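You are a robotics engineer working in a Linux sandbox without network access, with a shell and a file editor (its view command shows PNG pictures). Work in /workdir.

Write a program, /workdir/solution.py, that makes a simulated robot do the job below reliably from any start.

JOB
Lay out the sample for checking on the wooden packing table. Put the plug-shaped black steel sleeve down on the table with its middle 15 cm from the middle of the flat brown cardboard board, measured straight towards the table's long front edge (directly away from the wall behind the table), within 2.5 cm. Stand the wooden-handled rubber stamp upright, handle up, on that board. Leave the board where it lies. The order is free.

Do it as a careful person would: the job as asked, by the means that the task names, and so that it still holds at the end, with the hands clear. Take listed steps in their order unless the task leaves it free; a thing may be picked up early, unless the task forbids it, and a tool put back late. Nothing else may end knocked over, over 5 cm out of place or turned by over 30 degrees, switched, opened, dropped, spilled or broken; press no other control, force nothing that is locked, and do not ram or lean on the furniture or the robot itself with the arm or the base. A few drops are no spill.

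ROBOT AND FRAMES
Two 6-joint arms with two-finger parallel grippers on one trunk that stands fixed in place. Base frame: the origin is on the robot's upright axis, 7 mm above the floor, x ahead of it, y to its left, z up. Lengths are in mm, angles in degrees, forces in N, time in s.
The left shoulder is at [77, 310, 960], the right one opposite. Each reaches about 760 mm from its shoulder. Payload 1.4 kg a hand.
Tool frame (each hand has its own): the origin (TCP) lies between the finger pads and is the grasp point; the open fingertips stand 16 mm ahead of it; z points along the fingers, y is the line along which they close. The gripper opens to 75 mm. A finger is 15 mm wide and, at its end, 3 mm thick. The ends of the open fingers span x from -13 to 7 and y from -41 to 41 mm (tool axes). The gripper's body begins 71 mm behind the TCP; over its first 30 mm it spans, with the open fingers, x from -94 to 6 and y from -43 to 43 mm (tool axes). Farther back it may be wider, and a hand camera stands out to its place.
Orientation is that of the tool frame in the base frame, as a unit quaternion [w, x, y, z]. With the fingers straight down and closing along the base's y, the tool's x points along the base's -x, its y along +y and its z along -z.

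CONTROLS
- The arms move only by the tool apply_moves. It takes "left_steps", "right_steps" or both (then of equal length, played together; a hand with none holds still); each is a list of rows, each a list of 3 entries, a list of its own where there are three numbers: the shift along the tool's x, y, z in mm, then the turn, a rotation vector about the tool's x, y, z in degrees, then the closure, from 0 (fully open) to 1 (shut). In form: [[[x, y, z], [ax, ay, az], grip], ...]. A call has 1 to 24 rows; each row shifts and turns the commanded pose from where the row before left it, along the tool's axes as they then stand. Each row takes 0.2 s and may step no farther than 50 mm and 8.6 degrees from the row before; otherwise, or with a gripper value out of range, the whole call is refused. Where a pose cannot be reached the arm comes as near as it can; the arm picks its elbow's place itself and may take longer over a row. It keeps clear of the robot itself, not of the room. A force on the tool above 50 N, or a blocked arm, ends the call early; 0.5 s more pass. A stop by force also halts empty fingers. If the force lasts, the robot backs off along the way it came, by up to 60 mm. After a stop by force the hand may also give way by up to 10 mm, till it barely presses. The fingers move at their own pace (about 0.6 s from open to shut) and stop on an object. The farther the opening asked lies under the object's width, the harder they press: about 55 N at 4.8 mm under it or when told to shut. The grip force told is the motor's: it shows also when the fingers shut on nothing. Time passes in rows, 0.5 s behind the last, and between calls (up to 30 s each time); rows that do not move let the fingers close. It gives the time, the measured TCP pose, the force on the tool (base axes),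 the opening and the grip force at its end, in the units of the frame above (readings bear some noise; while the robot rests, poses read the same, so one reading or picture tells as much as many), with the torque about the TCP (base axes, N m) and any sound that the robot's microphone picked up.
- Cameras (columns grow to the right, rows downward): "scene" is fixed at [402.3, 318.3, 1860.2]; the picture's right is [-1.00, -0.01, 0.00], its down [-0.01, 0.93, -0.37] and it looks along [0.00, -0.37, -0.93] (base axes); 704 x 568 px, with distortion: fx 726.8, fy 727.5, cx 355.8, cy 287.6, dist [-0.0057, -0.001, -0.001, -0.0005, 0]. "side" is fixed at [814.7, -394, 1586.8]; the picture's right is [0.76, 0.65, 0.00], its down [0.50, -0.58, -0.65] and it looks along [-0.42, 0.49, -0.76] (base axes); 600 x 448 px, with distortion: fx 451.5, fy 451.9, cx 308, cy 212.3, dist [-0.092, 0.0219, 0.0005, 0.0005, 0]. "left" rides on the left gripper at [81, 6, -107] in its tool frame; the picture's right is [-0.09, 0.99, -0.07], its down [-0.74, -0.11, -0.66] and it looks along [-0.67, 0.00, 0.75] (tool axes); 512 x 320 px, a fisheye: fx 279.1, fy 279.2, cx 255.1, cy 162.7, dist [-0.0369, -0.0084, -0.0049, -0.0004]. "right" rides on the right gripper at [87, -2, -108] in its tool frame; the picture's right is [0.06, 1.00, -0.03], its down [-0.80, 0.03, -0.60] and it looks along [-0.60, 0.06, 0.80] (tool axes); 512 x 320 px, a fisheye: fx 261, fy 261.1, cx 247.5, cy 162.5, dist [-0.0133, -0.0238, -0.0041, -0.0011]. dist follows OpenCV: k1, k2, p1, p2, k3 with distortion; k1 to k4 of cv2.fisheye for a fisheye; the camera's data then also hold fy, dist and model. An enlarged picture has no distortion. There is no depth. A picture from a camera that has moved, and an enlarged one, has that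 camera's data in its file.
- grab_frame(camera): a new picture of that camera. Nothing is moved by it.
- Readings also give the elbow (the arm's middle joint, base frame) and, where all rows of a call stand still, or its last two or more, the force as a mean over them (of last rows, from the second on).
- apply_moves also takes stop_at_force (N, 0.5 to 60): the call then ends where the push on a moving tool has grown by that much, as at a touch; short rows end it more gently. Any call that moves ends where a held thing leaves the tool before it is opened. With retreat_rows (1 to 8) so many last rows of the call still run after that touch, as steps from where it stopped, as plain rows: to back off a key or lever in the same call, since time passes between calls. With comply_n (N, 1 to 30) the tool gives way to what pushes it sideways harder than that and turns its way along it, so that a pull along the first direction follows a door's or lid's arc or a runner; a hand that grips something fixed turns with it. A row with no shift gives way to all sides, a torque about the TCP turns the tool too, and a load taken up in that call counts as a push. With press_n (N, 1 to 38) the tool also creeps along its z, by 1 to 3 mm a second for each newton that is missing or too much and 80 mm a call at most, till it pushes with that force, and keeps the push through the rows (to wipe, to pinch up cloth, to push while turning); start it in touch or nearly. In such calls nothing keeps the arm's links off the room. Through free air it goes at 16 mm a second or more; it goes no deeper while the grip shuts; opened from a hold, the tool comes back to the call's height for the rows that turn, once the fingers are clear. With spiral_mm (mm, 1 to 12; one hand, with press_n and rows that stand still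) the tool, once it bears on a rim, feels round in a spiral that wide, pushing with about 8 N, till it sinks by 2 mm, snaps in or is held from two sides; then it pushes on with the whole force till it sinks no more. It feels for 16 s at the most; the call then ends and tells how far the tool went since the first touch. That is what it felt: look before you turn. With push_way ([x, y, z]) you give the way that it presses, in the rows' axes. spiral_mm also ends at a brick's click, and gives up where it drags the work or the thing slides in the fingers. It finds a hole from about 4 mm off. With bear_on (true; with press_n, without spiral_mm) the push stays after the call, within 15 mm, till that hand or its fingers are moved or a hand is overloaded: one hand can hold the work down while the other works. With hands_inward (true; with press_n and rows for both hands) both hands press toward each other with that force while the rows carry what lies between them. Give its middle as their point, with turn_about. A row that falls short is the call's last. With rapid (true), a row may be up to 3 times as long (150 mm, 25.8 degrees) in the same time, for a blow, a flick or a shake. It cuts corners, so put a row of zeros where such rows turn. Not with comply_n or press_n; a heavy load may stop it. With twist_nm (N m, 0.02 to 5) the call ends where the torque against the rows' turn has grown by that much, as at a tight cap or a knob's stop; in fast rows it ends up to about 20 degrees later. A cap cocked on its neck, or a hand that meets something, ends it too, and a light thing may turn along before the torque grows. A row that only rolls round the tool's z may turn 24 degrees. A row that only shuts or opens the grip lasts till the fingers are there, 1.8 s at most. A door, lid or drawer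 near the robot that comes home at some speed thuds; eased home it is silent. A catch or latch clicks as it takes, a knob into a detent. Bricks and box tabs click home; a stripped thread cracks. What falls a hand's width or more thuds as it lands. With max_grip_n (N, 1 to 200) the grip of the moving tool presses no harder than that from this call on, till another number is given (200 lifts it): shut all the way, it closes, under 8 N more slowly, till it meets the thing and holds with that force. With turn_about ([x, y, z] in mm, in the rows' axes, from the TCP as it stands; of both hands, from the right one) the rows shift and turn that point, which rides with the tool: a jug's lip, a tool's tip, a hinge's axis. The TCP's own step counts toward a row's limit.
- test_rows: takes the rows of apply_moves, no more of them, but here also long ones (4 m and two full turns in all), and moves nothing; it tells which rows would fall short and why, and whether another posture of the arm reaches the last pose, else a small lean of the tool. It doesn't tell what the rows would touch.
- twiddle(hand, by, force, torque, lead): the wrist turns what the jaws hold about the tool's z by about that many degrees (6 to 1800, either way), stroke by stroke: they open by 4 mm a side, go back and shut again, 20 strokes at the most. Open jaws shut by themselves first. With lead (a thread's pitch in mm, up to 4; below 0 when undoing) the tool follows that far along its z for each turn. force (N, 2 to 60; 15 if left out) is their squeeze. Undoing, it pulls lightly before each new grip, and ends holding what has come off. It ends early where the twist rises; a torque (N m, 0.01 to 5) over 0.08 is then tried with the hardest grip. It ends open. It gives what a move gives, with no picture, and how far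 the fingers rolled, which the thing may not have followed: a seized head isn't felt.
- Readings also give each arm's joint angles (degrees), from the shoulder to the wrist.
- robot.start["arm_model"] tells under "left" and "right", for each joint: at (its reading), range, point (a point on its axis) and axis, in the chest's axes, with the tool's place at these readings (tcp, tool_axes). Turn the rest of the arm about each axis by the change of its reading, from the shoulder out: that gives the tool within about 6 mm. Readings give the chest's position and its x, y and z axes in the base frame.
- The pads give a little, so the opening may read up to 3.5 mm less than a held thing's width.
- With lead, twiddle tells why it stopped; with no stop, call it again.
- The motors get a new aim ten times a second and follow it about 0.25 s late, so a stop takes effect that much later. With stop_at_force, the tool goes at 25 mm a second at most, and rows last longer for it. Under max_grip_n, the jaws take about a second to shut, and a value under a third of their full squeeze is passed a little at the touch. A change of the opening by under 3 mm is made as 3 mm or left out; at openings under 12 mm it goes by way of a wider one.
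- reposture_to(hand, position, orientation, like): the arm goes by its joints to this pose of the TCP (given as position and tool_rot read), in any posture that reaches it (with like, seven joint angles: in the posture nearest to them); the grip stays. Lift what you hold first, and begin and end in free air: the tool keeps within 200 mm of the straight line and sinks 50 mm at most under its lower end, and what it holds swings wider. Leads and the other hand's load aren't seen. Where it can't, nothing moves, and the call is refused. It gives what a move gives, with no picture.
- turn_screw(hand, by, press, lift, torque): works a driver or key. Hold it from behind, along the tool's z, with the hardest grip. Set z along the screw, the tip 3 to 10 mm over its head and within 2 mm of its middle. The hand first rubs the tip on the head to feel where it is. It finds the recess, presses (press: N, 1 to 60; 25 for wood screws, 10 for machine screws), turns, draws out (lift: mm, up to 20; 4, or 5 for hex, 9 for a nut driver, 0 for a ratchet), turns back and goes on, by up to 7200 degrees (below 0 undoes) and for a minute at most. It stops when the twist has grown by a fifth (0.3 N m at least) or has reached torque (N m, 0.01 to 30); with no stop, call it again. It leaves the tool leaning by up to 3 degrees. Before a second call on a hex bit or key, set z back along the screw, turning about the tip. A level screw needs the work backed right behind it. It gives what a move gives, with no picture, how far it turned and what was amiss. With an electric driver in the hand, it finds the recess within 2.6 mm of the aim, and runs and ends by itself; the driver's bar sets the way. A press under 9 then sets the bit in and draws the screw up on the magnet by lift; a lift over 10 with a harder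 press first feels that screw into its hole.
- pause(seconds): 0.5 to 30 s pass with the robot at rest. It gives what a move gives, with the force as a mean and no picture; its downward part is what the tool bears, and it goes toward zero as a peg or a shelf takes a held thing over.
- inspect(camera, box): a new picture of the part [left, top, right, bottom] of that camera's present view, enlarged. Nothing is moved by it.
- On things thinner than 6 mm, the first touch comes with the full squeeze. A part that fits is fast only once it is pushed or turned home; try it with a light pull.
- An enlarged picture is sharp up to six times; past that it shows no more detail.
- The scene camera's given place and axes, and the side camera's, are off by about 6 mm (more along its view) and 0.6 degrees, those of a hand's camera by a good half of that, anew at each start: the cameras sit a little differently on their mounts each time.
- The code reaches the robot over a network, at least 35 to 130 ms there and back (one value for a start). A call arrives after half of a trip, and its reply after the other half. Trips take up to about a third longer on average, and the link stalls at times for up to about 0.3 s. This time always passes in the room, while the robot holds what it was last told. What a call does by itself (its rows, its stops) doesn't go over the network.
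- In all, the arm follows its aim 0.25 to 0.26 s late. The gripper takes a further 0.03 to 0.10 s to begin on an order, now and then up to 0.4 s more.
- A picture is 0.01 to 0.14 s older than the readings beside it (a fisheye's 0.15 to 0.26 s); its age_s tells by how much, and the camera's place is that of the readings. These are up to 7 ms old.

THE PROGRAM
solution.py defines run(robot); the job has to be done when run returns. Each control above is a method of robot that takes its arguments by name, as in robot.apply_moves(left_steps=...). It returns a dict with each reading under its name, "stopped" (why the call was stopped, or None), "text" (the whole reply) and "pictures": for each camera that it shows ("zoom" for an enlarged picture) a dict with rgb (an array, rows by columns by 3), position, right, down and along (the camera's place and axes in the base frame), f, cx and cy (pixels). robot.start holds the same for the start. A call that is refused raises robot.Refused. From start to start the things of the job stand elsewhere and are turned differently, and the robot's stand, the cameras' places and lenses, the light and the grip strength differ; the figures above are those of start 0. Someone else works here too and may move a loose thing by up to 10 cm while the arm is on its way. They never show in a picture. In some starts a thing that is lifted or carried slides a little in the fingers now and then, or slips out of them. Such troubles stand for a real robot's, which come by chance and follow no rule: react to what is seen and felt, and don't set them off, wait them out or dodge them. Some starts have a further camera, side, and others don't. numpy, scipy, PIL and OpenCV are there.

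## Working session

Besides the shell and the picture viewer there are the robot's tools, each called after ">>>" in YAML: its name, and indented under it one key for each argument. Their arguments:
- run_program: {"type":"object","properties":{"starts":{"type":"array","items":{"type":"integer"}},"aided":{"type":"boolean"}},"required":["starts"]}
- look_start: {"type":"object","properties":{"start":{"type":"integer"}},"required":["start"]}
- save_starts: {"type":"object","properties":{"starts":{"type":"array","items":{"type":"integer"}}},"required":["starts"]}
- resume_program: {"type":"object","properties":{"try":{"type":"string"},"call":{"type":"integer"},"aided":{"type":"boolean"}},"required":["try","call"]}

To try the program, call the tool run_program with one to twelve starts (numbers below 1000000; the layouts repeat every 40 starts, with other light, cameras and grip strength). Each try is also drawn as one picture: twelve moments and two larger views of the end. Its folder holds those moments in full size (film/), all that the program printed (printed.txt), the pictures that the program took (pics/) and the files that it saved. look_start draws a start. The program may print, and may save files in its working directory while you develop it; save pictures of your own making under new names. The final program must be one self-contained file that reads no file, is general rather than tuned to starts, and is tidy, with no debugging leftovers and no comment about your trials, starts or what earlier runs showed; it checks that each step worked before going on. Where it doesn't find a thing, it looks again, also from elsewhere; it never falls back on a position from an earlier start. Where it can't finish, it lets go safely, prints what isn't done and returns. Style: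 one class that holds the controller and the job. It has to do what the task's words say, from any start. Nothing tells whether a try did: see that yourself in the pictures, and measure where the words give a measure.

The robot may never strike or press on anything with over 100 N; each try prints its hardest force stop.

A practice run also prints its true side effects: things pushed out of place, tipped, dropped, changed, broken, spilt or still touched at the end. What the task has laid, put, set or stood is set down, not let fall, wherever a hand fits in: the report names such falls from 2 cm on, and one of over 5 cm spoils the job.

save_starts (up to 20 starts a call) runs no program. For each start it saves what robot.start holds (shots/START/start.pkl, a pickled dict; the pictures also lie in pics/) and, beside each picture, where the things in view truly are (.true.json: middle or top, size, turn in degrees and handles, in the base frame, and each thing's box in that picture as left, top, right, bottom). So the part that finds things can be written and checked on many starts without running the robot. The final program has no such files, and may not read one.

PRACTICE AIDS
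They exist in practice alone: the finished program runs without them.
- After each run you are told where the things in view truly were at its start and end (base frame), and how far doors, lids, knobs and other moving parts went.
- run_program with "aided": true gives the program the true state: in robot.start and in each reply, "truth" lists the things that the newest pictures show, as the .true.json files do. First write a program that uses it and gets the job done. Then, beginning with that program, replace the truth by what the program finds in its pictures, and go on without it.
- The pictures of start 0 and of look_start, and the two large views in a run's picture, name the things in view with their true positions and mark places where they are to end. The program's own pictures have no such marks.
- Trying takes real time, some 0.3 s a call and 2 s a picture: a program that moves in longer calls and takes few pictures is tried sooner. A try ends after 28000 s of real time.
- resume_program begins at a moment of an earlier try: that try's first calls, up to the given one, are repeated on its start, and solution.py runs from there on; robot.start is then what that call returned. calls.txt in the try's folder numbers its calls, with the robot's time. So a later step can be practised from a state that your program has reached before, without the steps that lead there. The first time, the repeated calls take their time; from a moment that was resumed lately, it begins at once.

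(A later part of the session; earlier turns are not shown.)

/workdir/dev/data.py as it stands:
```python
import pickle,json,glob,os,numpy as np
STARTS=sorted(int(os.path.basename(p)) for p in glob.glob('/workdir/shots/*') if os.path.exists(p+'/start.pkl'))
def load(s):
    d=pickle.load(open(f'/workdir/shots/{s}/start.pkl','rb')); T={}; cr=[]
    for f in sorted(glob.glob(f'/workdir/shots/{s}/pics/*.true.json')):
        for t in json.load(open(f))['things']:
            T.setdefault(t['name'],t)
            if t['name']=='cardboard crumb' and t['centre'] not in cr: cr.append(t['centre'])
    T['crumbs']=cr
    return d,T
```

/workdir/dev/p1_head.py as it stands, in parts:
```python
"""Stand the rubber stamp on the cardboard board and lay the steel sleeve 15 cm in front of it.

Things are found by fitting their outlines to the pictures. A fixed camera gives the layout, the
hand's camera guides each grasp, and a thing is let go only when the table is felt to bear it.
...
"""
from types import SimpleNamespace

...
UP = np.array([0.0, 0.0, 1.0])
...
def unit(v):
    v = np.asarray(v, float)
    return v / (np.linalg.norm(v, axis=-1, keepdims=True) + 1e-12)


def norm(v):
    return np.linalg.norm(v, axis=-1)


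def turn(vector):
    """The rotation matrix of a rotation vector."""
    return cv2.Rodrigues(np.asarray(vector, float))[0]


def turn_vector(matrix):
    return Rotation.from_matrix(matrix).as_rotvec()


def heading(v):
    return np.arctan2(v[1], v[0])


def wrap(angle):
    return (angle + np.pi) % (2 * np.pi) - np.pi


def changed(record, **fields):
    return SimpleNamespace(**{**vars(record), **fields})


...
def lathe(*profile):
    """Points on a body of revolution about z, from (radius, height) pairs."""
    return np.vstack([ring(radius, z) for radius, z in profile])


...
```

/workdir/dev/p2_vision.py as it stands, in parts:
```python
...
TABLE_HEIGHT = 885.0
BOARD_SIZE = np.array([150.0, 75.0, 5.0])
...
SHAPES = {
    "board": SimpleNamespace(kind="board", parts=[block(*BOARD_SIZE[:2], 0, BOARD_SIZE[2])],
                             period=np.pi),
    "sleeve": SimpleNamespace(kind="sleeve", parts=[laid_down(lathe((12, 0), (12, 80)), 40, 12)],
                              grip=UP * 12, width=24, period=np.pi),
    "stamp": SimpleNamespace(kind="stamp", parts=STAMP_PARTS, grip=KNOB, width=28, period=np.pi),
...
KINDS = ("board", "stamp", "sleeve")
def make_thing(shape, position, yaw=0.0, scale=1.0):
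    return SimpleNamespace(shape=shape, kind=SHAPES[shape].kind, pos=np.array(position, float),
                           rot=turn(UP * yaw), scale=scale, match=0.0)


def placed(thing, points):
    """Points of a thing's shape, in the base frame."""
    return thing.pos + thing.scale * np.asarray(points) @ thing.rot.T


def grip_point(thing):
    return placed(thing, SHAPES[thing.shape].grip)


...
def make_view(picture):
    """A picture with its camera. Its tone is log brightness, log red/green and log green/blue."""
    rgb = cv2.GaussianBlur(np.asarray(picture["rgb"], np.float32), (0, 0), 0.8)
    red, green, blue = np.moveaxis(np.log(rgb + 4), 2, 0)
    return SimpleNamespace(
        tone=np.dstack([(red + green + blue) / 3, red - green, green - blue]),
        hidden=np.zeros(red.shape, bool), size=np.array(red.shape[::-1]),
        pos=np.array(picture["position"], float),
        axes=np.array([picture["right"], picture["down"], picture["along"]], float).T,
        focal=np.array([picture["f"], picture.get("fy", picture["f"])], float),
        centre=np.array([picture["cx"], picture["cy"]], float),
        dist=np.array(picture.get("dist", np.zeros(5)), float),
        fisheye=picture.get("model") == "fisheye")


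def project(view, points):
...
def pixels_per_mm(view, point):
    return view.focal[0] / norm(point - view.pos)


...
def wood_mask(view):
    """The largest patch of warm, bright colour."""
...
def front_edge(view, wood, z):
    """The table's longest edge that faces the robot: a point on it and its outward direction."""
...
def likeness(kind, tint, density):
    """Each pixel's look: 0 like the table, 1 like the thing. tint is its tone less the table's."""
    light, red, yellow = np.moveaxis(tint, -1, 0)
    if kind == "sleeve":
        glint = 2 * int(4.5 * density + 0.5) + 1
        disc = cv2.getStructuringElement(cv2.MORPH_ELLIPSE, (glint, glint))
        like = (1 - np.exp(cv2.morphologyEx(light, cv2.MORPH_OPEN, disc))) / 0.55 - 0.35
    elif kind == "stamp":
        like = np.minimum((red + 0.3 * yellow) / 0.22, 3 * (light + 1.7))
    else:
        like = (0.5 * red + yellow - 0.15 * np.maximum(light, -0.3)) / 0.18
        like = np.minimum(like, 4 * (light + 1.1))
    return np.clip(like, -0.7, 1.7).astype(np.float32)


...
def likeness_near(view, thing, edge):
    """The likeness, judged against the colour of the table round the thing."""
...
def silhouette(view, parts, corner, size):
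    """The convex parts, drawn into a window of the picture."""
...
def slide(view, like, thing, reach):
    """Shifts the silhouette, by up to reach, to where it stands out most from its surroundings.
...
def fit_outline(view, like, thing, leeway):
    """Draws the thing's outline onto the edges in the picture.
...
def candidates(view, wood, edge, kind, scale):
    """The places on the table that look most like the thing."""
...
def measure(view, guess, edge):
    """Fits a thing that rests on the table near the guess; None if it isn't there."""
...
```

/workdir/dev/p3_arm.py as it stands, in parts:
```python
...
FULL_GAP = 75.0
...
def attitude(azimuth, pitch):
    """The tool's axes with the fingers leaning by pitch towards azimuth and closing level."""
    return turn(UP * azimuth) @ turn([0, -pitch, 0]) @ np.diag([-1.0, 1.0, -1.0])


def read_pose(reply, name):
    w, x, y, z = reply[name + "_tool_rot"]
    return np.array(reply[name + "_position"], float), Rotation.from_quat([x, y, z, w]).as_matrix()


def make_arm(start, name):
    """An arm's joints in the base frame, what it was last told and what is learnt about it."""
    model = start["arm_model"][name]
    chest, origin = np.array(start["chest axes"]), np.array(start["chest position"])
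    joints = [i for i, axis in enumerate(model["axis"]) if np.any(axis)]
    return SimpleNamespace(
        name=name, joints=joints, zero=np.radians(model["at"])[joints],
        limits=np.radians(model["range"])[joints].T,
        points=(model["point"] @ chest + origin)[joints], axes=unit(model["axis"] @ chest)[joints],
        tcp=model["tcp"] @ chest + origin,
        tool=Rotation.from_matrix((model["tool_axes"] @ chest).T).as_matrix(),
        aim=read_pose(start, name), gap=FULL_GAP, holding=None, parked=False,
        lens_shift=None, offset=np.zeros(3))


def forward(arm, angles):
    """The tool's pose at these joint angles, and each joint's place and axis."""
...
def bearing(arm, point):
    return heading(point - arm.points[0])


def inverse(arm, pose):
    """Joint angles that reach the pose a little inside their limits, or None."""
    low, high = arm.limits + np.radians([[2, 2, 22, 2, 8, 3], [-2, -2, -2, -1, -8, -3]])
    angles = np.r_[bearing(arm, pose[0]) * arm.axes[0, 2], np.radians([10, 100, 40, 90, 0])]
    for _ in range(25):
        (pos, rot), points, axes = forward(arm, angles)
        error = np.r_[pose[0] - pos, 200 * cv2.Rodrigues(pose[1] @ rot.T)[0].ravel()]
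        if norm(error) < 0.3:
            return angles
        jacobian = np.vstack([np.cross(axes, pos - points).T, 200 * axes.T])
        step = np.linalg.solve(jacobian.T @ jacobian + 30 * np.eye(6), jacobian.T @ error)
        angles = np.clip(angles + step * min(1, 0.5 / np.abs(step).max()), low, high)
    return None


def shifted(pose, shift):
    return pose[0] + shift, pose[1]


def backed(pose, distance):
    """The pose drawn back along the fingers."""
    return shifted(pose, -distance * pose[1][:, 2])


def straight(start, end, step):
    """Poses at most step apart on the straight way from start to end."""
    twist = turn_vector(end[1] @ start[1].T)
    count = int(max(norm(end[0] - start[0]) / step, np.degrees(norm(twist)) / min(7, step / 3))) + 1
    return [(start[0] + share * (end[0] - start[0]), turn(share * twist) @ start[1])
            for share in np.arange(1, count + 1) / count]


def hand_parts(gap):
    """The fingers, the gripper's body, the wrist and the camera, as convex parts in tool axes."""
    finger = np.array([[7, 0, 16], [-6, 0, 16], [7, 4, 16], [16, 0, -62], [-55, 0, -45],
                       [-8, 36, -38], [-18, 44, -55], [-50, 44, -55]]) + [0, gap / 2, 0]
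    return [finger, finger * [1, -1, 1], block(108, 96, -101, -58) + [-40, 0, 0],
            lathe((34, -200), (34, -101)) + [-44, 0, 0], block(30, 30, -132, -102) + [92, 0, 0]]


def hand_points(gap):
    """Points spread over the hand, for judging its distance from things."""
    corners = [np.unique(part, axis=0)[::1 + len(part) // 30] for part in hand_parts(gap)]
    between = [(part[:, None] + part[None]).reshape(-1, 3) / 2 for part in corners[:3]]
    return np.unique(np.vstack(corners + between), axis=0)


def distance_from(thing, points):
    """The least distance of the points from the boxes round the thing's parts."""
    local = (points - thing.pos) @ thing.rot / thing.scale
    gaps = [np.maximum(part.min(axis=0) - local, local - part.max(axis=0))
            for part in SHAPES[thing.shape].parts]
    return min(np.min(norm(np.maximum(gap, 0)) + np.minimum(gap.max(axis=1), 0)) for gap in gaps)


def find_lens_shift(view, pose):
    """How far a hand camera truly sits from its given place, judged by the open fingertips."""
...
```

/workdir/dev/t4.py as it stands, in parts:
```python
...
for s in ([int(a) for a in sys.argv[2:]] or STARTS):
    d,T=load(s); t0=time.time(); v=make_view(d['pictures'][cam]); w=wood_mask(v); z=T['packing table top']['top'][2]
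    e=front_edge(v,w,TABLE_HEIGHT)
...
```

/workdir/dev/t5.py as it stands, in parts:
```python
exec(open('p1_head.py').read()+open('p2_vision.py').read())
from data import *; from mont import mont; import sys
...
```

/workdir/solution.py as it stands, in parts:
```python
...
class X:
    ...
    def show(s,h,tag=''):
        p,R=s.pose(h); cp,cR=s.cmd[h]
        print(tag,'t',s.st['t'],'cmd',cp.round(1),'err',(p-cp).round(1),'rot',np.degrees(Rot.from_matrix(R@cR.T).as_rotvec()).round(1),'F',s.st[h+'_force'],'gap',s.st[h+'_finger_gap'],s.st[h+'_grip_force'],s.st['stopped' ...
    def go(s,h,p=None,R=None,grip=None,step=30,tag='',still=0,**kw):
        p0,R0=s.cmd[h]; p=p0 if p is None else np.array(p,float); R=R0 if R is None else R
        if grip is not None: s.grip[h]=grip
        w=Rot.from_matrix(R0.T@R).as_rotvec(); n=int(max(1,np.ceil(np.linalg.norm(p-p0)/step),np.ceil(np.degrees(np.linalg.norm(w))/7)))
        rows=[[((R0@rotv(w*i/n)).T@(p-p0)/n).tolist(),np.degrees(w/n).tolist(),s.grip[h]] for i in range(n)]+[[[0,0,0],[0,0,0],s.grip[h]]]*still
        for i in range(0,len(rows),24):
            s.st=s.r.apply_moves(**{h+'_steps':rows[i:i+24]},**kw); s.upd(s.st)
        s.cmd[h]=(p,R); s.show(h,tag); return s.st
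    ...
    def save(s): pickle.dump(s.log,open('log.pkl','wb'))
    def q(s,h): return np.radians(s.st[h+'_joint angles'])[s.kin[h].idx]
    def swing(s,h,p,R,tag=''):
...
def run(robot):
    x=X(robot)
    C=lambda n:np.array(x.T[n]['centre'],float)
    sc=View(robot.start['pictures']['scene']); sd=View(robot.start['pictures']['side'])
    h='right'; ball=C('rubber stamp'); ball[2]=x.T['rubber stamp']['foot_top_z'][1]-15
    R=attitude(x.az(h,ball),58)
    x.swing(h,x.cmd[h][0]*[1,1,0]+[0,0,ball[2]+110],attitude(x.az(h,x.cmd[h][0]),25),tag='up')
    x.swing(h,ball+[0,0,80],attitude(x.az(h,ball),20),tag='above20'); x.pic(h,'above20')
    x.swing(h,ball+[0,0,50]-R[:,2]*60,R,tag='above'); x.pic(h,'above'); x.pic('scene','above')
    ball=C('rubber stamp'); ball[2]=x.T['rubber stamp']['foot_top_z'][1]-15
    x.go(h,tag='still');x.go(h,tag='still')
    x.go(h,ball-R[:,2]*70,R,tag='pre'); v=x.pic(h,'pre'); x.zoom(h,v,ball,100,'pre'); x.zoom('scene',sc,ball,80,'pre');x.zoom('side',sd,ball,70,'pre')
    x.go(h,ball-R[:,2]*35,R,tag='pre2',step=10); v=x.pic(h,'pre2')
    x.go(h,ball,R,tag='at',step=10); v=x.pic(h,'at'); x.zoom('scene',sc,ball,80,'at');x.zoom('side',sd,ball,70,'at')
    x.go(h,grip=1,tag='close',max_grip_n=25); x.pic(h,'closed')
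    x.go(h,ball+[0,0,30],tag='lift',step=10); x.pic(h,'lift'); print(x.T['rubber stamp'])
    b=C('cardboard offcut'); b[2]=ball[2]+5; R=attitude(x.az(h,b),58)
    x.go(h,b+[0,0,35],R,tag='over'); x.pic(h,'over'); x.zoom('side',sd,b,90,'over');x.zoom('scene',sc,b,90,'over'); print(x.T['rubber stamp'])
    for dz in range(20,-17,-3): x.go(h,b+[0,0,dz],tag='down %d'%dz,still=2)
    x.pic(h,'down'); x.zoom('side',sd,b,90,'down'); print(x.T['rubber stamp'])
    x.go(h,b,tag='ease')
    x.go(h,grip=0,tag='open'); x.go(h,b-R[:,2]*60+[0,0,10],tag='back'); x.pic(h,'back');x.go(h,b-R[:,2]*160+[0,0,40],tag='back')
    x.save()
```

```bash
cd /workdir/dev && python3 - <<'E'
s=open('p2_vision.py').read()
s=s.replace("like = np.minimum(like, 4 * (light + 1.1))","like = np.minimum.reduce([like, 4 * (light + 1.1), 12 * (red + 0.09), 6 * (0.65 - yellow)])")
s=s.replace("cv2.GaussianBlur(np.asarray(picture[\"rgb\"], np.float32), (0, 0), 0.8)","cv2.GaussianBlur(np.asarray(picture[\"rgb\"], np.float32), (0, 0), 0.65)")
open('p2_vision.py','w').write(s)
E
cat > p4_job.py <<'E'
# ---------------------------------------------------------------- the job

SLEEVE_DISTANCE = 150.0
CARRY_HEIGHT = 24.0
STAND_OFF = 55.0
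ATTEMPTS = 12


class SampleLayout:
    """The controller and the job. A step that fails raises RuntimeError and is tried afresh."""

    def __init__(self, robot):
        self.robot = robot
        self.reading = robot.start
        self.arms = [make_arm(robot.start, name) for name in ("left", "right")]
        self.cameras = [name for name in ("scene", "side") if name in robot.start["pictures"]]
        self.things = {}
        self.edge = None
        self.overview = None
        self.table_z = TABLE_HEIGHT
        self.scales = None

    def run(self):
        undone = ["stamp", "sleeve"]
        for attempt in range(ATTEMPTS + 1):
            try:
                self.park()
                self.survey()
                undone = self.undone()
                if not undone or attempt == ATTEMPTS:
                    break
                self.transfer(undone[0])
            except (RuntimeError, self.robot.Refused) as trouble:
                print(f"Trouble: {trouble}")
                self.let_go()
        print("Not done: " + ", ".join(undone) if undone else "Done.")

    # ------------------------------------------------------------ moving

    def pose(self, arm):
        return read_pose(self.reading, arm.name)

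    def angles(self, arm):
        return np.radians(self.reading[arm.name + "_joint angles"])[arm.joints]

    def follow(self, arm, poses, gap=None, **options):
        """Takes the tool through the poses, one a row, while the opening goes to gap."""
        gaps = np.linspace(arm.gap, arm.gap if gap is None else gap, len(poses) + 1)[1:]
        for first in range(0, len(poses), 24):
            rows = []
            for pose, arm.gap in list(zip(poses, gaps))[first:first + 24]:
                pos, rot = arm.aim
                rows.append([((pose[0] - pos) @ rot).tolist(),
                             np.degrees(turn_vector(rot.T @ pose[1])).tolist(),
                             float(np.clip(1 - arm.gap / FULL_GAP, 0, 1))])
                arm.aim = pose
            self.reading = self.robot.apply_moves(**{arm.name + "_steps": rows}, **options)
            if self.reading["stopped"] or "out of reach" in self.reading["text"]:
                arm.aim = self.pose(arm)
                raise RuntimeError(self.reading["stopped"] or f"the {arm.name} arm fell short")

    def move(self, arm, pose, step=20, **options):
        self.follow(arm, straight(arm.aim, pose, step), **options)

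    def swing(self, arm, pose, gap=None):
        """A long move through free air, by the joints."""
        start, end = self.angles(arm), inverse(arm, pose)
        if end is None:
            raise RuntimeError(f"the {arm.name} arm can't reach")
        count = int(np.degrees(norm(end - start)) / 4.5) + 1
        shares = np.arange(1, count) / count
        self.follow(arm, [forward(arm, start + s * (end - start))[0] for s in shares] + [pose], gap)

    def settle(self, arm, pose, tolerance=1.5):
        """Moves to the pose and takes up what the soft joints leave short of it."""
        lead = np.zeros(3)
        if norm(pose[0] - self.pose(arm)[0]) < 12:
            lead = np.clip(arm.aim[0] - self.pose(arm)[0], -10, 10)
        for _ in range(4):
            if inverse(arm, shifted(pose, lead)) is None:
                break
            self.move(arm, shifted(pose, lead), 12)
            miss = pose[0] - self.pose(arm)[0]
            if norm(miss) < tolerance:
                break
            lead = np.clip(lead + 0.9 * miss, -12, 12)

    def reachable(self, arm, pose_at, pitches):
        """The first pose that the arm reaches among those for the pitches (degrees)."""
        poses = (pose_at(np.radians(pitch)) for pitch in pitches)
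        return next((pose for pose in poses if inverse(arm, pose) is not None), None)

    def park(self):
        """Lifts the hands and draws them back, clear of the table and of the cameras' view."""
        for arm in self.arms:
            if arm.parked:
                continue
            pos, rot = arm.aim
            side = np.cross(unit((pos - arm.points[0]) * [1, 1, 0]), UP)
            height = self.table_z + (130 if self.scales else 180)
            way, tilt = [], 0
            for z in np.arange(pos[2] + 15, height, 15):
                for tilt in range(tilt, tilt + 8, 2):
                    pose = np.r_[pos[:2], z], turn(side * np.radians(tilt)) @ rot
                    if inverse(arm, pose) is not None:
                        break
                else:
                    pos = pos + 12 * np.cross(side, UP)
                    pose = np.r_[pos[:2], z], pose[1]
                way.append(pose)
            self.follow(arm, way)
            rest = np.r_[arm.points[0, :2] + [175, 0], 1085], attitude(0, np.radians(30))
            self.swing(arm, rest, FULL_GAP)
            arm.parked = True

    # ------------------------------------------------------------ looking

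    def look(self, camera, box=None):
        """A new picture, with the robot's own arms marked as hiding what lies behind them."""
        carrier = next((arm for arm in self.arms if arm.name == camera), None)
        if box is None:
            view = make_view(self.robot.grab_frame(camera=camera)["pictures"][camera])
        else:
            view = make_view(self.robot.inspect(camera=camera, box=box)["pictures"]["zoom"])
        if carrier and carrier.lens_shift is not None:
            view.pos += self.pose(carrier)[1] @ carrier.lens_shift
        parts = []
        for arm in [carrier] if carrier else self.arms:
            pos, rot = self.pose(arm)
            hand = [pos + part @ rot.T for part in hand_parts(self.reading[arm.name + "_finger_gap"])]
            joints = forward(arm, self.angles(arm))[1]
            link = lathe((30, -42), (52, 0), (30, 42))
            links = [np.vstack([a + link, b + link]) for a, b in zip(joints, joints[1:])]
            parts += hand[:3] if carrier else hand + links
        view.hidden = ndimage.binary_dilation(silhouette(view, parts, 0, view.size), iterations=4)
        view.camera = camera
        return view

    def examine(self, view, guess, edge):
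        """Measures a thing in an enlarged picture of where it seems to be."""
        half = (170 if guess.kind == "board" else 130) * pixels_per_mm(view, guess.pos)
        half = min(half, min(view.size) / 2)
        middle = np.clip(project(view, guess.pos)[0], half, view.size - half)
        box = [int(value) for value in np.r_[middle - half, middle + half]]
        return measure(self.look(view.camera, box), guess, edge)

    def search(self, view, edge, kind):
        """The best of the places where the thing seems to be, or None."""
        fits = []
        for guess in candidates(view, view.wood, edge, kind, self.scales[kind] if self.scales else 1)[:4]:
            thing = self.examine(view, guess, edge)
            if thing and thing.match > 0.6:
                fits.append(thing)
                if thing.match > 0.75:
                    break
        return max(fits, key=lambda thing: thing.match, default=None)

    def survey(self):
        """Finds the table's front edge, the board, the stamp and the sleeve."""
        things = {}
        for camera in self.cameras:
            view = self.look(camera)
            view.wood = wood_mask(view)
            edge = front_edge(view, view.wood, self.table_z)
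            if edge is None:
                continue
            if not things:
                self.edge, self.overview = edge, view
            for kind in KINDS:
                thing = things.get(kind) or self.search(view, edge, kind)
                if thing:
                    things[kind] = thing
            if len(things) == len(KINDS):
                break
        else:
            raise RuntimeError("can't see the " + " or the ".join(set(KINDS) - set(things)))
        self.things = things
        if not self.scales:
            size = TABLE_HEIGHT * np.median([thing.scale for thing in things.values()])
            eye = self.overview.pos[2]
            self.rescale(eye / (size + eye - self.table_z))

    def rescale(self, factor):
        """Puts all that the fixed camera saw farther from it, and so larger, by the factor."""
        eye = self.overview.pos
        self.things = {kind: changed(thing, pos=eye + factor * (thing.pos - eye),
                                     scale=factor * thing.scale)
                       for kind, thing in self.things.items()}
        self.scales = {kind: thing.scale for kind, thing in self.things.items()}
        self.edge.point = eye + factor * (self.edge.point - eye)
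        self.table_z = self.edge.point[2]

    def sight(self, arm, expected, reach=25, stretches=(1.0,)):
        """Where the hand's camera sees the thing, in the frame of that arm's readings."""
        view = self.look(arm.name)
        if arm.lens_shift is None and arm.gap == FULL_GAP:
            arm.lens_shift = find_lens_shift(view, self.pose(arm))
            if arm.lens_shift is not None:
                view = self.look(arm.name)
        like = likeness_near(view, expected, self.edge)
        starts = []
        for stretch in stretches:
            guess = changed(expected, pos=view.pos + stretch * (expected.pos - view.pos))
            contrast, shift = slide(view, like, guess, reach)
            point = grip_point(guess)
            across = np.linalg.svd([point - view.pos])[2][1:]
            rates = project(view, point + across) - project(view, point)
            starts.append(changed(guess, pos=guess.pos + np.linalg.solve(rates.T, shift) @ across,
                                  match=contrast))
        start = max(starts, key=lambda thing: thing.match)
        thing = fit_outline(view, like, start, np.array([12, 12, 12, 0.04, 0.04, 0.06, 0]))
        if thing.match < 0.55:
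            raise RuntimeError(f"the {expected.kind} isn't where it was expected")
        return thing

    # ------------------------------------------------------------ planning

    def goal(self, kind):
        board = self.things["board"]
        if kind == "stamp":
            return placed(board, UP * BOARD_SIZE[2])
        return board.pos + SLEEVE_DISTANCE * self.edge.out

    def undone(self):
        stamp, sleeve, board = (self.things[kind] for kind in ("stamp", "sleeve", "board"))
        off_middle = np.abs((stamp.pos - board.pos) @ board.rot)[:2]
        done = {"stamp": stamp.shape == "stamp" and np.all(off_middle < [38, 15]),
                "sleeve": norm((sleeve.pos - self.goal("sleeve"))[:2]) < 14}
        return [kind for kind in done if not done[kind]]

    def grasp_pose(self, thing, plan):
        azimuth = plan.azimuth
        if thing.shape == "stamp":
            rot = attitude(azimuth, plan.pitch)
            return grip_point(thing) + 2 * rot[:, 0], rot
        azimuth += wrap(2 * (heading(thing.rot[:, 0]) - azimuth)) / 2
        return grip_point(thing) + UP * (19.5 - 12 * thing.scale), attitude(azimuth, plan.pitch)

    def plan(self, thing, goal):
        """The arm, lean and directions with which the thing is best taken to the goal, or None."""
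        others = [self.things[kind] for kind in ("stamp", "sleeve") if kind != thing.kind]
        gap = FULL_GAP if thing.shape == "stamp" else 56.0
        hand = hand_points(gap)
        plans = []
        for arm in self.arms:
            here, there = bearing(arm, thing.pos), bearing(arm, goal)
            if thing.shape == "stamp":
                swerves, pitches = np.radians([0, -25, 25]), range(30, 68, 3)
            else:
                swerves, pitches = [wrap(2 * (heading(thing.rot[:, 0]) - here)) / 2], range(15, 52, 3)
            for swerve in swerves:
                for swerve_there in np.radians([0, -25, 25]):
                    for pitch in pitches:
                        plan = SimpleNamespace(arm=arm, gap=gap, pitch=np.radians(pitch),
                                               azimuth=here + swerve, final=there + swerve_there)
                        take = self.grasp_pose(thing, plan)
                        put = goal + UP * (take[0] - thing.pos)[2], attitude(plan.final, plan.pitch)
                        outward = [UP * 40 + 12 * turn(UP * a)[:, 0] for a in (there, here)]
                        needed = [shifted(put, outward[0]), shifted(take, outward[1]),
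                                  shifted(put, -25 * UP), take, backed(take, STAND_OFF)]
                        if all(inverse(arm, pose) is not None for pose in needed):
                            break
                    else:
                        continue
                    way = [take, backed(take, STAND_OFF), put, backed(put, STAND_OFF)]
                    points = np.vstack([pos + hand @ rot.T for pos, rot in way])
                    plan.room = min(distance_from(other, points) for other in others)
                    plan.cost = (pitch + 6 * (abs(swerve) + abs(swerve_there))
                                 + 2 * max(0, 25 - plan.room))
                    plans.append(plan)
        return min(plans, key=lambda plan: plan.cost, default=None)

    # ------------------------------------------------------------ handling

    def transfer(self, kind):
        plan = self.plan(self.things[kind], self.goal(kind))
        if plan is None:
            raise RuntimeError(f"no arm can take the {kind} to its place")
        seen = self.approach(plan, kind)
        self.grasp(plan, seen)
        self.carry(plan, self.goal(kind))
        self.set_down(plan.arm)

    def approach(self, plan, kind):
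        """Looks at the thing from a safe height, which also tells how high the table is."""
        arm, thing = plan.arm, self.things[kind]
        expected = changed(thing, pos=thing.pos + arm.offset)

        def lookout(pitch):
            rot = attitude(plan.azimuth, pitch)
            return grip_point(expected) - rot @ [-42, 0, 125], rot

        pose = self.reachable(arm, lookout, range(24, 60, 4))
        if pose is None:
            raise RuntimeError(f"can't get a close view of the {kind}")
        arm.parked = False
        self.swing(arm, pose, FULL_GAP)
        seen = self.sight(arm, expected, 55, (0.86, 0.93, 1.0, 1.08, 1.16))
        pos, rot = self.pose(arm)
        lens, eye = pos + rot @ [85, 0, -108], self.overview.pos
        factor = (eye[2] - lens[2]) / (seen.pos[2] - lens[2] - thing.pos[2] + eye[2])
        self.rescale(factor)
        return changed(seen, pos=lens + factor * (seen.pos - lens), scale=factor * seen.scale)

    def grasp(self, plan, seen):
        """Closes in on the thing under the hand's camera and grips it."""
        arm = plan.arm
        self.move(arm, backed(self.grasp_pose(seen, plan), STAND_OFF))
        seen = self.sight(arm, seen)
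        self.move(arm, backed(self.grasp_pose(seen, plan), 28), gap=plan.gap)
        for _ in range(4):
            seen = self.sight(arm, seen)
            target = self.grasp_pose(seen, plan)
            miss = (target[0] - self.pose(arm)[0]) @ target[1]
            if np.all(np.abs(miss) < [3, 2.5, 3.5]):
                break
            self.settle(arm, target)
        arm.offset = seen.pos - self.things[seen.kind].pos
        width = SHAPES[seen.shape].width * seen.scale
        self.follow(arm, [arm.aim] * 4, width + 2)
        self.follow(arm, [arm.aim] * 2, 0, max_grip_n=45)
        if abs(self.reading[arm.name + "_finger_gap"] - width + 2) > 5:
            raise RuntimeError(f"the grip on the {seen.kind} isn't good")
        pos, rot = self.pose(arm)
        centred = (grip_point(seen) - pos) @ rot * [0, 1, 0]
        arm.holding = changed(seen, pos=(seen.pos - pos) @ rot - centred, rot=rot.T @ seen.rot)

    def in_hand(self, arm, pose):
        return changed(arm.holding, pos=pose[0] + pose[1] @ arm.holding.pos,
                       rot=pose[1] @ arm.holding.rot)

    def carry(self, plan, goal):
        arm = plan.arm
        self.move(arm, shifted(self.pose(arm), UP * (CARRY_HEIGHT + 5)), 8)
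        self.sight(arm, self.in_hand(arm, self.pose(arm)))
        rot = attitude(plan.final, plan.pitch)
        over = goal + arm.offset + UP * (CARRY_HEIGHT - 4) - rot @ arm.holding.pos, rot
        self.move(arm, shifted(over, 3 * UP), 14)
        self.sight(arm, self.in_hand(arm, self.pose(arm)))
        self.settle(arm, shifted(over, -4 * UP), 3)

    def set_down(self, arm):
        """Lowers what the hand holds until the hand stops sinking, lets go and draws back."""
        heights = [self.pose(arm)[0][2]]
        for _ in range(30):
            self.move(arm, shifted(arm.aim, -4 * UP))
            heights.append(self.pose(arm)[0][2])
            if len(heights) > 3 and heights[-4] - heights[-1] < 3 and heights[-1] - arm.aim[0][2] > 14:
                break
        self.move(arm, shifted(self.pose(arm), -5 * UP))
        width = SHAPES[arm.holding.shape].width * arm.holding.scale
        arm.gap, arm.holding = width - 8, None
        self.follow(arm, [arm.aim] * 4, width + 6)
        self.follow(arm, [arm.aim] * 3, width + 30)
        self.move(arm, shifted(backed(arm.aim, STAND_OFF), 12 * UP), 12)

    def let_go(self):
        for arm in self.arms:
            if arm.holding and self.reading[arm.name + "_finger_gap"] > 8:
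                self.set_down(arm)
            elif not arm.parked:
                arm.holding = None
                self.follow(arm, [arm.aim] * 3, max(arm.gap, 56))
                self.move(arm, backed(arm.aim, 40), 12)


def run(robot):
    SampleLayout(robot).run()
E
cat > p5_debug.py <<'E'


# ---- practice-only logging
import pickle, traceback, time
np.set_printoptions(precision=1, suppress=True, linewidth=200)
NAMES = {'board': 'cardboard offcut', 'stamp': 'rubber stamp', 'sleeve': 'steel sleeve'}
class Spy:
    def __init__(s, r):
        s.r = r; s.start = r.start; s.Refused = r.Refused; s.T = {}; s.up(r.start); s.last = None
    def up(s, o):
        for t in o.get('truth') or []: s.T[t['name']] = t
    def __getattr__(s, n):
        def f(**k):
            o = getattr(s.r, n)(**k); s.up(o); s.last = o
            if n == 'apply_moves':
                for l in o['text'].split('\n'):
                    if not l.startswith(('left_', 'right_', 't:', 'chest', 'truth')) and 'allow a turn' not in l: print('   !!', l[:250])
            return o
        return f
class Debug(SampleLayout):
    log = []
    def tr(s, k):
        t = s.robot.T.get(NAMES[k]); return t
    def follow(s, arm, poses, gap=None, **o):
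        try: super().follow(arm, poses, gap, **o)
        finally:
            who = [f.name for f in traceback.extract_stack() if f.name not in ('follow', 'move', 'run', 'transfer')][-2:]
            print('  mv %5.1f' % s.reading['t'], arm.name[0], '/'.join(who)[-22:], len(poses), 'aim', arm.aim[0], 'lag', s.pose(arm)[0] - arm.aim[0], 'F', s.reading[arm.name + '_force'], 'gap', s.reading[arm.name + '_finger_gap'])
    def look(s, camera, box=None):
        v = super().look(camera, box); p = s.robot.last['pictures']
        s.log.append(dict(pic=list(p.values())[0], pos=v.pos.copy(), hidden=np.packbits(v.hidden), camera=camera, box=box, truth=dict(s.robot.T), reading={k: x for k, x in s.reading.items() if k not in ('pictures', 'truth', 'arm_model')}, table_z=s.table_z))
        return v
    def examine(s, view, guess, edge):
        t = super().examine(view, guess, edge); s.log[-1].update(op='examine', guess=guess, edge=changed(edge), res=t)
        print(' examine #%d' % (len(s.log) - 1), view.camera, guess.shape, guess.pos, '%.2f' % guess.match, '->', t and (t.shape, t.pos, 'm%.2f s%.3f' % (t.match, t.scale)))
        return t
    def survey(s, *a, **k):
        super().survey(*a, **k)
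        T = s.robot.T.get('packing table top')
        print('SURVEY z %.0f' % s.table_z, 'out %.1f' % np.degrees(heading(s.edge.out)), T and (T['top'][2], T['yaw'] - 90))
        for k, t in s.things.items():
            q = s.tr(k); print('  ', t.shape, t.pos, 'yaw %.0f s %.3f m %.2f' % (np.degrees(heading(t.rot[:, 0])), t.scale, t.match), q and (q['centre'], q['yaw'], q['size'], q['tilt']))
    def sight(s, arm, expected, *a, **k):
        t = None
        try: t = super().sight(arm, expected, *a, **k); return t
        finally:
            s.log[-1].update(op='sight', guess=expected, edge=changed(s.edge), res=t, args=a); q = s.tr(expected.kind); pos, rot = s.pose(arm)
            print(' sight #%d' % (len(s.log) - 1), expected.shape, 'exp', expected.pos, '->', *((t.pos, 'm%.2f' % t.match, 'rot', np.degrees(turn_vector(t.rot @ expected.rot.T)), 'tool', (grip_point(t) - pos) @ rot) if t else ['FAIL']), 'true', q and (q['centre'][:2], q['foot_top_z'][0], q['tilt']), 'lens', arm.lens_shift)
    def plan(s, thing, *a, **k):
        t0 = time.time(); p = super().plan(thing, *a, **k)
        print('PLAN', thing.shape, p and (p.arm.name, np.degrees([p.pitch, p.azimuth, p.final]), 'room %.0f cost %.0f' % (p.room, p.cost)), '%.1fs' % (time.time() - t0)); return p
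    def rescale(s, f): super().rescale(f); print(' rescale %.3f z %.1f' % (f, s.table_z))
JOB = Debug
def run(robot):
    d = JOB(Spy(robot))
    try: d.run()
    finally:
        pickle.dump(d.log, open('log.pkl', 'wb')); print(' ' * 2600 + '.')
E
cat > build.sh <<'E'
#!/bin/bash
# build.sh final | debug [extra.py]
cd /workdir/dev
if [ "$1" = final ]; then cat p1_head.py p2_vision.py p3_arm.py p4_job.py > ../solution.py; else cat p1_head.py p2_vision.py p3_arm.py p4_job.py p5_debug.py $2 > ../solution.py; fi
python3 -m py_compile ../solution.py && rm -rf ../__pycache__
E
chmod +x build.sh; ./build.sh debug
cat > t6.py <<'E'
exec(''.join(open(f).read() for f in('p1_head.py','p2_vision.py','p3_arm.py','p4_job.py')))
from data import *; import time
np.set_printoptions(precision=1,suppress=True,linewidth=200)
for s in STARTS[:27]:
    d,T=load(s); j=SampleLayout(SimpleNamespace(start=d)); z=T['packing table top']['top'][2]
    for k,n in {'board': 'cardboard offcut', 'stamp': 'rubber stamp', 'sleeve': 'steel sleeve'}.items(): j.things[k]=make_thing(k,[*T[n]['centre'][:2],z],np.radians(T[n]['yaw']),z/885)
    j.edge=SimpleNamespace(out=turn(UP*np.radians(T['packing table top']['yaw']-90))[:,0]); o=[]; t0=time.time()
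    for k in('stamp','sleeve'):
        p=j.plan(j.things[k],j.goal(k)); o.append(p and (p.arm.name,np.degrees([p.pitch,p.azimuth,p.final]),round(p.room)))
    print(s,o,'%.1f'%(time.time()-t0))
a=j.arms[0]; print(np.degrees(inverse(a,(np.r_[a.points[0, :2] + [175, 0], 1085], attitude(0, np.radians(30))))))
E
python3 t6.py
```

```text
0 [('right', array([60. , 19.9, 21.5]), 259), ('right', array([33. , 12. ,  0.5]), 63)] 0.9
1 [('right', array([51. , 26.4, 26.1]), 183), ('left', array([ 39. ,  -1. , -38.9]), 27)] 0.8
2 [('right', array([39. ,  7.7, 21.3]), 123), ('left', array([ 39. , -18. , -44.3]), 133)] 0.7
3 [('right', array([51. , 12. , 11.6]), 135), ('right', array([ 24. ,  -2. , -10.4]), 46)] 0.8
4 [('right', array([66. ,  1.6, 26.1]), 25), ('right', array([30. , -0. , 32.8]), 170)] 0.8
5 [('left', array([ 60. , -50.2, -14.4]), 37), ('left', array([ 21. ,  13. , -17.9]), 209)] 0.8
6 [('left', array([ 39. , -44.6, -24.5]), 62), ('left', array([ 15. ,  24. , -34.1]), 63)] 0.5
7 [('right', array([42. , 21.6, 21.8]), 242), ('left', array([ 24. ,   2. , -40.5]), 24)] 0.7
8 [('right', array([30. , 23.8, 24.1]), 203), ('left', array([ 21. ,  16. , -24.1]), 30)] 0.3
9 [('right', array([ 51. ,  -8. , -26.7]), 198), None] 0.8
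10 [('left', array([ 57. , -47.6, -22.8]), 60), ('left', array([ 21. , -18. , -27.5]), 47)] 0.8
11 [('right', array([36. , 10.2, 21.3]), 91), ('left', array([ 45. ,  -1. , -44.7]), 114)] 0.7
12 [('left', array([ 60. , -16.6,  17.5]), 66), ('left', array([27. , 26. ,  9.8]), 159)] 0.9
13 [('left', array([ 54. , -44.7, -22. ]), 104), ('left', array([ 18. ,  -7. , -28.4]), 83)] 0.8
14 [('right', array([45. ,  6.8, 13.4]), 335), ('left', array([ 48. , -17. , -45.6]), 33)] 0.8
15 [('left', array([ 63. , -52.1, -14.2]), 36), ('left', array([ 27. ,  -6. , -18.4]), 215)] 0.9
16 [('right', array([48. , 10.8, 28.4]), 161), ('left', array([ 27. ,  -2. , -40.1]), 123)] 0.7
17 [('right', array([48. , 24.9, 25.2]), 122), ('left', array([ 36. ,   3. , -40.9]), 53)] 0.7
18 [('left', array([ 63. , -53.9, -26.1]), 46), ('left', array([ 27. ,   9. , -32.7]), 155)] 0.9
19 [('right', array([36. , -7.2, 22.8]), 113), ('left', array([ 24. ,   3. , -44.3]), 188)] 0.6
20 [('left', array([ 60. , -45.7, -17.1]), 28), ('left', array([ 24. ,   7. , -22.1]), 51)] 0.8
21 [('left', array([ 45. , -52.3, -27.9]), 55), ('left', array([ 15. ,   0. , -36.1]), 91)] 0.5
23 [('right', array([ 66. , -73.3, -83.9]), 120), ('right', array([ 30. , -86. , -81.9]), 53)] 0.9
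24 [None, ('left', array([ 45. ,   3. , -35.8]), 107)] 1.0
25 [('right', array([63. , -1.5, 16. ]), 205), None] 1.0
26 [('left', array([ 57. , -43.2, -13. ]), 54), ('left', array([ 21. , -14. , -16.9]), 128)] 0.8
27 [('right', array([ 54. , -46.1, -34.7]), 112), ('right', array([ 18., -52., -30.]), 65)] 0.8
[ -0.  -32.5 104.6  77.9  90.   -0. ]
```

```bash
cd /workdir/dev && python3 - <<'E'
s=open('p4_job.py').read()
a=s.index('    def grasp_pose'); b=s.index('    def approach')
s=s[:a]+'''    def grasp_pose(self, thing, plan):
        """The tool's pose round the stamp's knob, or round a lying thing just clear of the table."""
        if thing.shape == "stamp":
            rot = attitude(plan.azimuth, plan.pitch)
            return grip_point(thing) + 2 * rot[:, 0], rot
        lie = plan.azimuth + wrap(2 * (heading(thing.rot[:, 0]) - plan.azimuth)) / 2
        rise = max(0, 19.5 - thing.scale * SHAPES[thing.shape].grip[2])
        return (grip_point(thing) + turn(UP * lie) @ [-plan.short, 0, rise],
                attitude(lie + plan.skew, plan.pitch))

    def room(self, kind, points, poses):
        """How near the points, fixed to the tool, come to the other loose thing at these poses."""
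        other = self.things["sleeve" if kind == "stamp" else "stamp"]
        return distance_from(other, np.vstack([pos + points @ rot.T for pos, rot in poses]))

    def stop_cost(self, plan, kind, pose, heights):
        """What speaks against taking or leaving a thing at this pose; infinite if out of reach."""
        spare = 10 * unit((pose[0] - plan.arm.points[0]) * [1, 1, 0])
        needed = [shifted(pose, spare + UP * z) for z in heights] + [backed(pose, STAND_OFF)]
        if any(inverse(plan.arm, pose) is None for pose in needed):
            return np.inf
        return max(0, 35 - self.room(kind, hand_points(plan.gap), [pose, backed(pose, STAND_OFF)]))

    def best_take(self, plan, thing):
        """The plan, with the best direction from which to take the thing."""
        here = bearing(plan.arm, thing.pos)
        if thing.shape == "stamp":
            options = [changed(plan, azimuth=here + swerve, cost=plan.cost + 8 * abs(swerve))
                       for swerve in np.radians([0, -25, 25])]
        else:
            swerve = wrap(2 * (heading(thing.rot[:, 0]) - here)) / 2
            options = [changed(plan, azimuth=here + swerve + skew, skew=skew,
                               cost=plan.cost + 70 * abs(skew))
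                       for skew in -np.sign(swerve) * np.radians([0, 12, 24])]
        for option in options:
            option.cost += self.stop_cost(option, thing.kind, self.grasp_pose(thing, option), [10])
        return min(options, key=lambda option: option.cost)

    def best_put(self, plan, thing, goal):
        """The plan, with the best direction in which to leave the thing.

        The stamp may go a little along the board, where that spares the arm a long reach.
        """
        along = self.things["board"].rot[:, 0]
        along = along * np.sign((plan.arm.points[0] - goal) @ along)
        height = (self.grasp_pose(thing, plan)[0] - thing.pos)[2]
        options = []
        for nudge in (0, 24) if thing.kind == "stamp" else (0,):
            for swerve in np.radians([0, -25, 25]):
                final = bearing(plan.arm, goal) + swerve
                pos = goal + nudge * along + turn(UP * final) @ [-plan.short, 0, height]
                cost = self.stop_cost(plan, thing.kind, (pos, attitude(final, plan.pitch)), [25, -25])
                options.append(changed(plan, final=final, nudge=nudge * along,
                                       cost=plan.cost + cost + 8 * abs(swerve) + nudge / 5))
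        return min(options, key=lambda option: option.cost)

    def plan(self, thing, goal):
        """The best way to take the thing to the goal with one arm, or None.

        The hand keeps its lean from the grasp to the release, so the thing stays level. A steep
        lean reaches far, but brings the hand's camera down towards the table.
        """
        upright = thing.shape == "stamp"
        pitches = range(30, 69, 2) if upright else range(16, 51, 2)
        best = SimpleNamespace(cost=np.inf)
        for pitch in pitches:
            for arm in self.arms:
                for short in (0, 20) if thing.shape == "sleeve" else (0,):
                    plan = SimpleNamespace(arm=arm, pitch=np.radians(pitch), short=short,
                                           gap=FULL_GAP if upright else 58.0,
                                           cost=pitch + 2 * max(0, pitch - pitches[-7]) + short)
                    if plan.cost < best.cost:
                        plan = self.best_take(plan, thing)
                    if plan.cost < best.cost:
                        plan = self.best_put(plan, thing, goal)
                    if plan.cost < best.cost:
                        best = plan
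        return best if best.cost < np.inf else None

    def route(self, arm, start, end):
        """Poses that carry the held thing over the table, round or over the other loose thing."""
        held = [placed(arm.holding, part) for part in SHAPES[arm.holding.shape].parts]
        points = np.vstack([hand_points(28), *held, (held[0] + held[0].mean(axis=0)) / 2])
        aside = unit(np.cross(end[0] - start[0], UP))
        direct = [start] + straight(start, end, 14)
        bow = np.sin(np.linspace(0, np.pi, len(direct))).clip(0) ** 0.6
        ways = []
        for bulge in [aside * d for d in (0, 40, -40, 80, -80, 130, -130)] + [UP * 20]:
            corners = [shifted(pose, share * bulge) for pose, share in zip(direct, bow)]
            beyond = [(pos - arm.offset - self.edge.point) @ self.edge.out for pos, _ in corners]
            if ways and (max(beyond) > max(-30, beyond[0], beyond[-1]) + 1
                         or any(inverse(arm, pose) is None for pose in corners)):
                continue
            way = [pose for a, b in zip(corners, corners[1:]) for pose in straight(a, b, 16)]
            ways.append((min(22, self.room(arm.holding.kind, points,
                                           [shifted(pose, -arm.offset) for pose in way])), way))
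        return max(ways, key=lambda option: round(option[0] / 3))[1]

    # ------------------------------------------------------------ handling

    def transfer(self, kind):
        plan = self.plan(self.things[kind], self.goal(kind))
        if plan is None:
            raise RuntimeError(f"no arm can take the {kind} to its place")
        seen = self.approach(plan, kind)
        better = self.plan(self.things[kind], self.goal(kind))
        if better and better.arm is plan.arm:
            plan = better
        self.grasp(plan, seen)
        self.carry(plan, self.goal(kind))
        self.set_down(plan.arm)

'''+s[b:]
a=s.index('    def carry'); b=s.index('    def set_down')
s=s[:a]+'''    def check_hold(self, arm):
        """Sees how the held thing now sits in the fingers."""
        pos, rot = self.pose(arm)
        seen = self.sight(arm, self.in_hand(arm, (pos, rot)))
        arm.holding = changed(seen, pos=(seen.pos - pos) @ rot, rot=rot.T @ seen.rot)

    def carry(self, plan, goal):
        arm = plan.arm
        start = self.pose(arm)[0] + UP * (CARRY_HEIGHT + 4), arm.aim[1]
        inward = unit((arm.points[0] - start[0]) * [1, 1, 0])
        if inverse(arm, shifted(start, -3 * inward)) is None:
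            start = shifted(start, 15 * inward)
        self.move(arm, start, 8)
        self.check_hold(arm)
        rot = attitude(plan.final, plan.pitch)

        def above(height):
            return goal + plan.nudge + arm.offset + UP * height - rot @ arm.holding.pos, rot

        self.follow(arm, self.route(arm, start, above(CARRY_HEIGHT)))
        self.check_hold(arm)
        self.settle(arm, above(16), 3)

'''+s[b:]
open('p4_job.py','w').write(s)
s=open('p3_arm.py').read()
s=s.replace("def hand_points(gap):","@lru_cache\ndef hand_points(gap):")
s=s.replace('''    angles = np.r_[bearing''','''    if norm(pose[0] - arm.points[1]) > 780:
        return None
    angles = np.r_[bearing''')
open('p3_arm.py','w').write(s)
s=open('p1_head.py').read()
s=s.replace("from types","from functools import lru_cache\nfrom types")
open('p1_head.py','w').write(s)
s=open('p5_debug.py').read()
s=s.replace("np.degrees([p.pitch, p.azimuth, p.final]), 'room %.0f cost %.0f' % (p.room, p.cost)","np.degrees([p.pitch, p.azimuth, p.final, getattr(p, 'skew', 0)]), 'short %.0f nudge %.0f cost %.0f' % (p.short, norm(p.nudge), p.cost)")
open('p5_debug.py','w').write(s)
s=open('t6.py').read()
s=s.replace("np.degrees([p.pitch,p.azimuth,p.final]),round(p.room)","np.degrees([p.pitch,p.azimuth,p.final,getattr(p,'skew',0)]).round().tolist(),p.short,round(norm(p.nudge)),round(p.cost)")
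open('t6.py','w').write(s)
E
python3 t6.py; ./build.sh debug
```

```text
0 [('right', [56.0, 20.0, 21.0, 0.0], 0, 24, 61), ('right', [28.0, 12.0, 0.0, 0.0], 0, 0, 31)] 0.9
1 [('right', [48.0, 26.0, 26.0, 0.0], 0, 0, 48), ('left', [36.0, -1.0, -64.0, -0.0], 0, 0, 39)] 0.8
2 [('right', [38.0, 8.0, 21.0, 0.0], 0, 0, 38), ('left', [36.0, -18.0, -44.0, -0.0], 0, 0, 36)] 0.5
3 [('right', [48.0, 12.0, 12.0, 0.0], 0, 0, 48), ('right', [22.0, -2.0, -10.0, 0.0], 0, 0, 25)] 0.5
4 [('right', [60.0, 2.0, 26.0, 0.0], 0, 24, 73), ('left', [26.0, 0.0, -32.0, -0.0], 0, 0, 26)] 0.7
5 [('left', [56.0, -50.0, -14.0, 0.0], 0, 0, 56), ('left', [20.0, 13.0, -18.0, -0.0], 0, 0, 20)] 0.7
6 [('left', [36.0, -45.0, -24.0, 0.0], 0, 0, 36), ('left', [16.0, 24.0, -34.0, -0.0], 0, 0, 16)] 0.1
7 [('right', [40.0, 22.0, 22.0, 0.0], 0, 0, 40), ('left', [24.0, 2.0, -66.0, -0.0], 0, 0, 27)] 0.4
8 [('right', [30.0, 24.0, 24.0, 0.0], 0, 0, 30), ('left', [24.0, 16.0, -24.0, -0.0], 0, 0, 29)] 0.2
9 [('right', [48.0, -8.0, -27.0, 0.0], 0, 0, 48), ('right', [50.0, -19.0, 2.0, 12.0], 0, 0, 95)] 0.7
10 [('left', [54.0, -48.0, -23.0, 0.0], 0, 0, 54), ('left', [18.0, -18.0, -27.0, -0.0], 0, 0, 18)] 0.6
11 [('right', [34.0, 10.0, 21.0, 0.0], 0, 0, 34), ('left', [40.0, -1.0, -45.0, -0.0], 0, 0, 44)] 0.5
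12 [('left', [56.0, -17.0, 17.0, 0.0], 0, 0, 56), ('left', [24.0, 26.0, 10.0, -0.0], 0, 0, 24)] 0.5
13 [('left', [50.0, -45.0, -22.0, 0.0], 0, 0, 50), ('left', [16.0, -7.0, -28.0, -0.0], 0, 0, 16)] 0.4
14 [('right', [42.0, 7.0, 13.0, 0.0], 0, 0, 42), ('left', [44.0, -17.0, -46.0, -0.0], 0, 0, 59)] 0.8
15 [('left', [60.0, -52.0, -14.0, 0.0], 0, 24, 73), ('left', [24.0, -6.0, -18.0, -0.0], 0, 0, 24)] 0.7
16 [('right', [46.0, 11.0, 28.0, 0.0], 0, 0, 46), ('left', [24.0, -2.0, -40.0, -0.0], 0, 0, 24)] 0.4
17 [('right', [46.0, 25.0, 25.0, 0.0], 0, 0, 46), ('left', [32.0, 3.0, -41.0, -0.0], 0, 0, 32)] 0.7
18 [('right', [56.0, 12.0, 26.0, 0.0], 0, 24, 61), ('left', [26.0, 9.0, -33.0, -0.0], 0, 0, 26)] 0.8
19 [('right', [34.0, -7.0, 23.0, 0.0], 0, 0, 34), ('left', [22.0, 3.0, -44.0, -0.0], 0, 0, 22)] 0.2
20 [('left', [56.0, -21.0, -17.0, 0.0], 0, 0, 59), ('left', [22.0, 7.0, -22.0, -0.0], 0, 0, 22)] 0.7
21 [('left', [42.0, -52.0, -28.0, 0.0], 0, 0, 42), ('left', [16.0, 0.0, -36.0, -0.0], 0, 0, 16)] 0.3
23 [('right', [64.0, -73.0, -84.0, 0.0], 0, 0, 80), ('right', [26.0, -86.0, -82.0, 0.0], 0, 0, 26)] 0.6
24 [('right', [64.0, 25.0, 22.0, 0.0], 0, 24, 85), ('left', [40.0, 3.0, -36.0, -0.0], 0, 0, 44)] 1.3
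25 [('right', [60.0, -1.0, 16.0, 0.0], 0, 24, 73), ('right', [42.0, 3.0, 19.0, 12.0], 0, 0, 65)] 1.2
26 [('left', [54.0, -43.0, -13.0, 0.0], 0, 0, 54), ('left', [18.0, -14.0, -17.0, 0.0], 0, 0, 18)] 0.6
27 [('right', [50.0, -46.0, -35.0, 0.0], 0, 0, 50), ('right', [16.0, -52.0, -30.0, 0.0], 0, 0, 16)] 0.3
[ -0.  -32.5 104.6  77.9  90.   -0. ]
```

>>> run_program:
  starts: [0]
  aided: true

```text
start 0: the program ran to its end; ended at 61 s after 104 calls; force stops 0; side effects: none; picture: runs/005_start0/film.png
truly, at the start (base frame, mm): steel sleeve middle [382.0, 149.0, 856.0], turned -168.0 degrees; packing table top top [693.0, 64.0, 845.0], turned -83.0 degrees; rubber stamp middle [427.0, -167.0, 882.0], turned 67.0 degrees; cardboard offcut middle [695.0, -50.0, 847.0], turned 97.0 degrees; cardboard crumb middle [490.0, -339.0, 846.0], turned -142.0 degrees; cardboard crumb middle [570.0, -182.0, 847.0], turned 101.0 degrees; cardboard crumb middle [537.0, -323.0, 847.0], turned -96.0 degrees; cardboard crumb middle [572.0, -260.0, 846.0], turned -136.0 degrees; cardboard crumb middle [593.0, -219.0, 846.0], turned -136.0 degrees; cardboard crumb middle [597.0, -297.0, 846.0], turned 108.0 degrees; shop scale tare button middle [631.0, 287.0, 907.0], slid to -0.0 (shut 0.0, open 2.0); shop scale middle [684.0, 428.0, 1048.0], turned -44.0 degrees
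truly, at the end (base frame, mm): steel sleeve middle [382.0, 149.0, 856.0], turned -168.0 degrees; packing table top top [693.0, 64.0, 845.0], turned -83.0 degrees; rubber stamp middle [428.0, -170.0, 882.0], turned 67.0 degrees; cardboard offcut middle [695.0, -50.0, 847.0], turned 97.0 degrees; cardboard crumb middle [490.0, -339.0, 846.0], turned -142.0 degrees; cardboard crumb middle [537.0, -323.0, 847.0], turned -96.0 degrees; cardboard crumb middle [572.0, -260.0, 846.0], turned -136.0 degrees; cardboard crumb middle [570.0, -182.0, 847.0], turned 101.0 degrees; shop scale tare button middle [631.0, 287.0, 907.0], slid to -0.0 (shut 0.0, open 2.0); cardboard crumb middle [597.0, -297.0, 846.0], turned 108.0 degrees; cardboard crumb middle [593.0, -219.0, 846.0], turned -136.0 degrees
truly, parts that move: shop scale tare button slides from 0 (shut) to 2 (open) mm: -0 at the start, -0 to -0 on the way, -0 at the end
                                                                                                                                                                                                                                                                                                                                                                                                                                                                                                                                                                                                                                                                                                                                                                                                                                                                                                                                                                                                                                                                                                                                                                                                                                                                                                                                                                                                                                                                                                                   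                                                                                                                                                                                                                                                                                                                                                                                                                                                                                                                                                                                                                                                                                                                                                                                                                                                                                                                                                                                                                                                                               .
```

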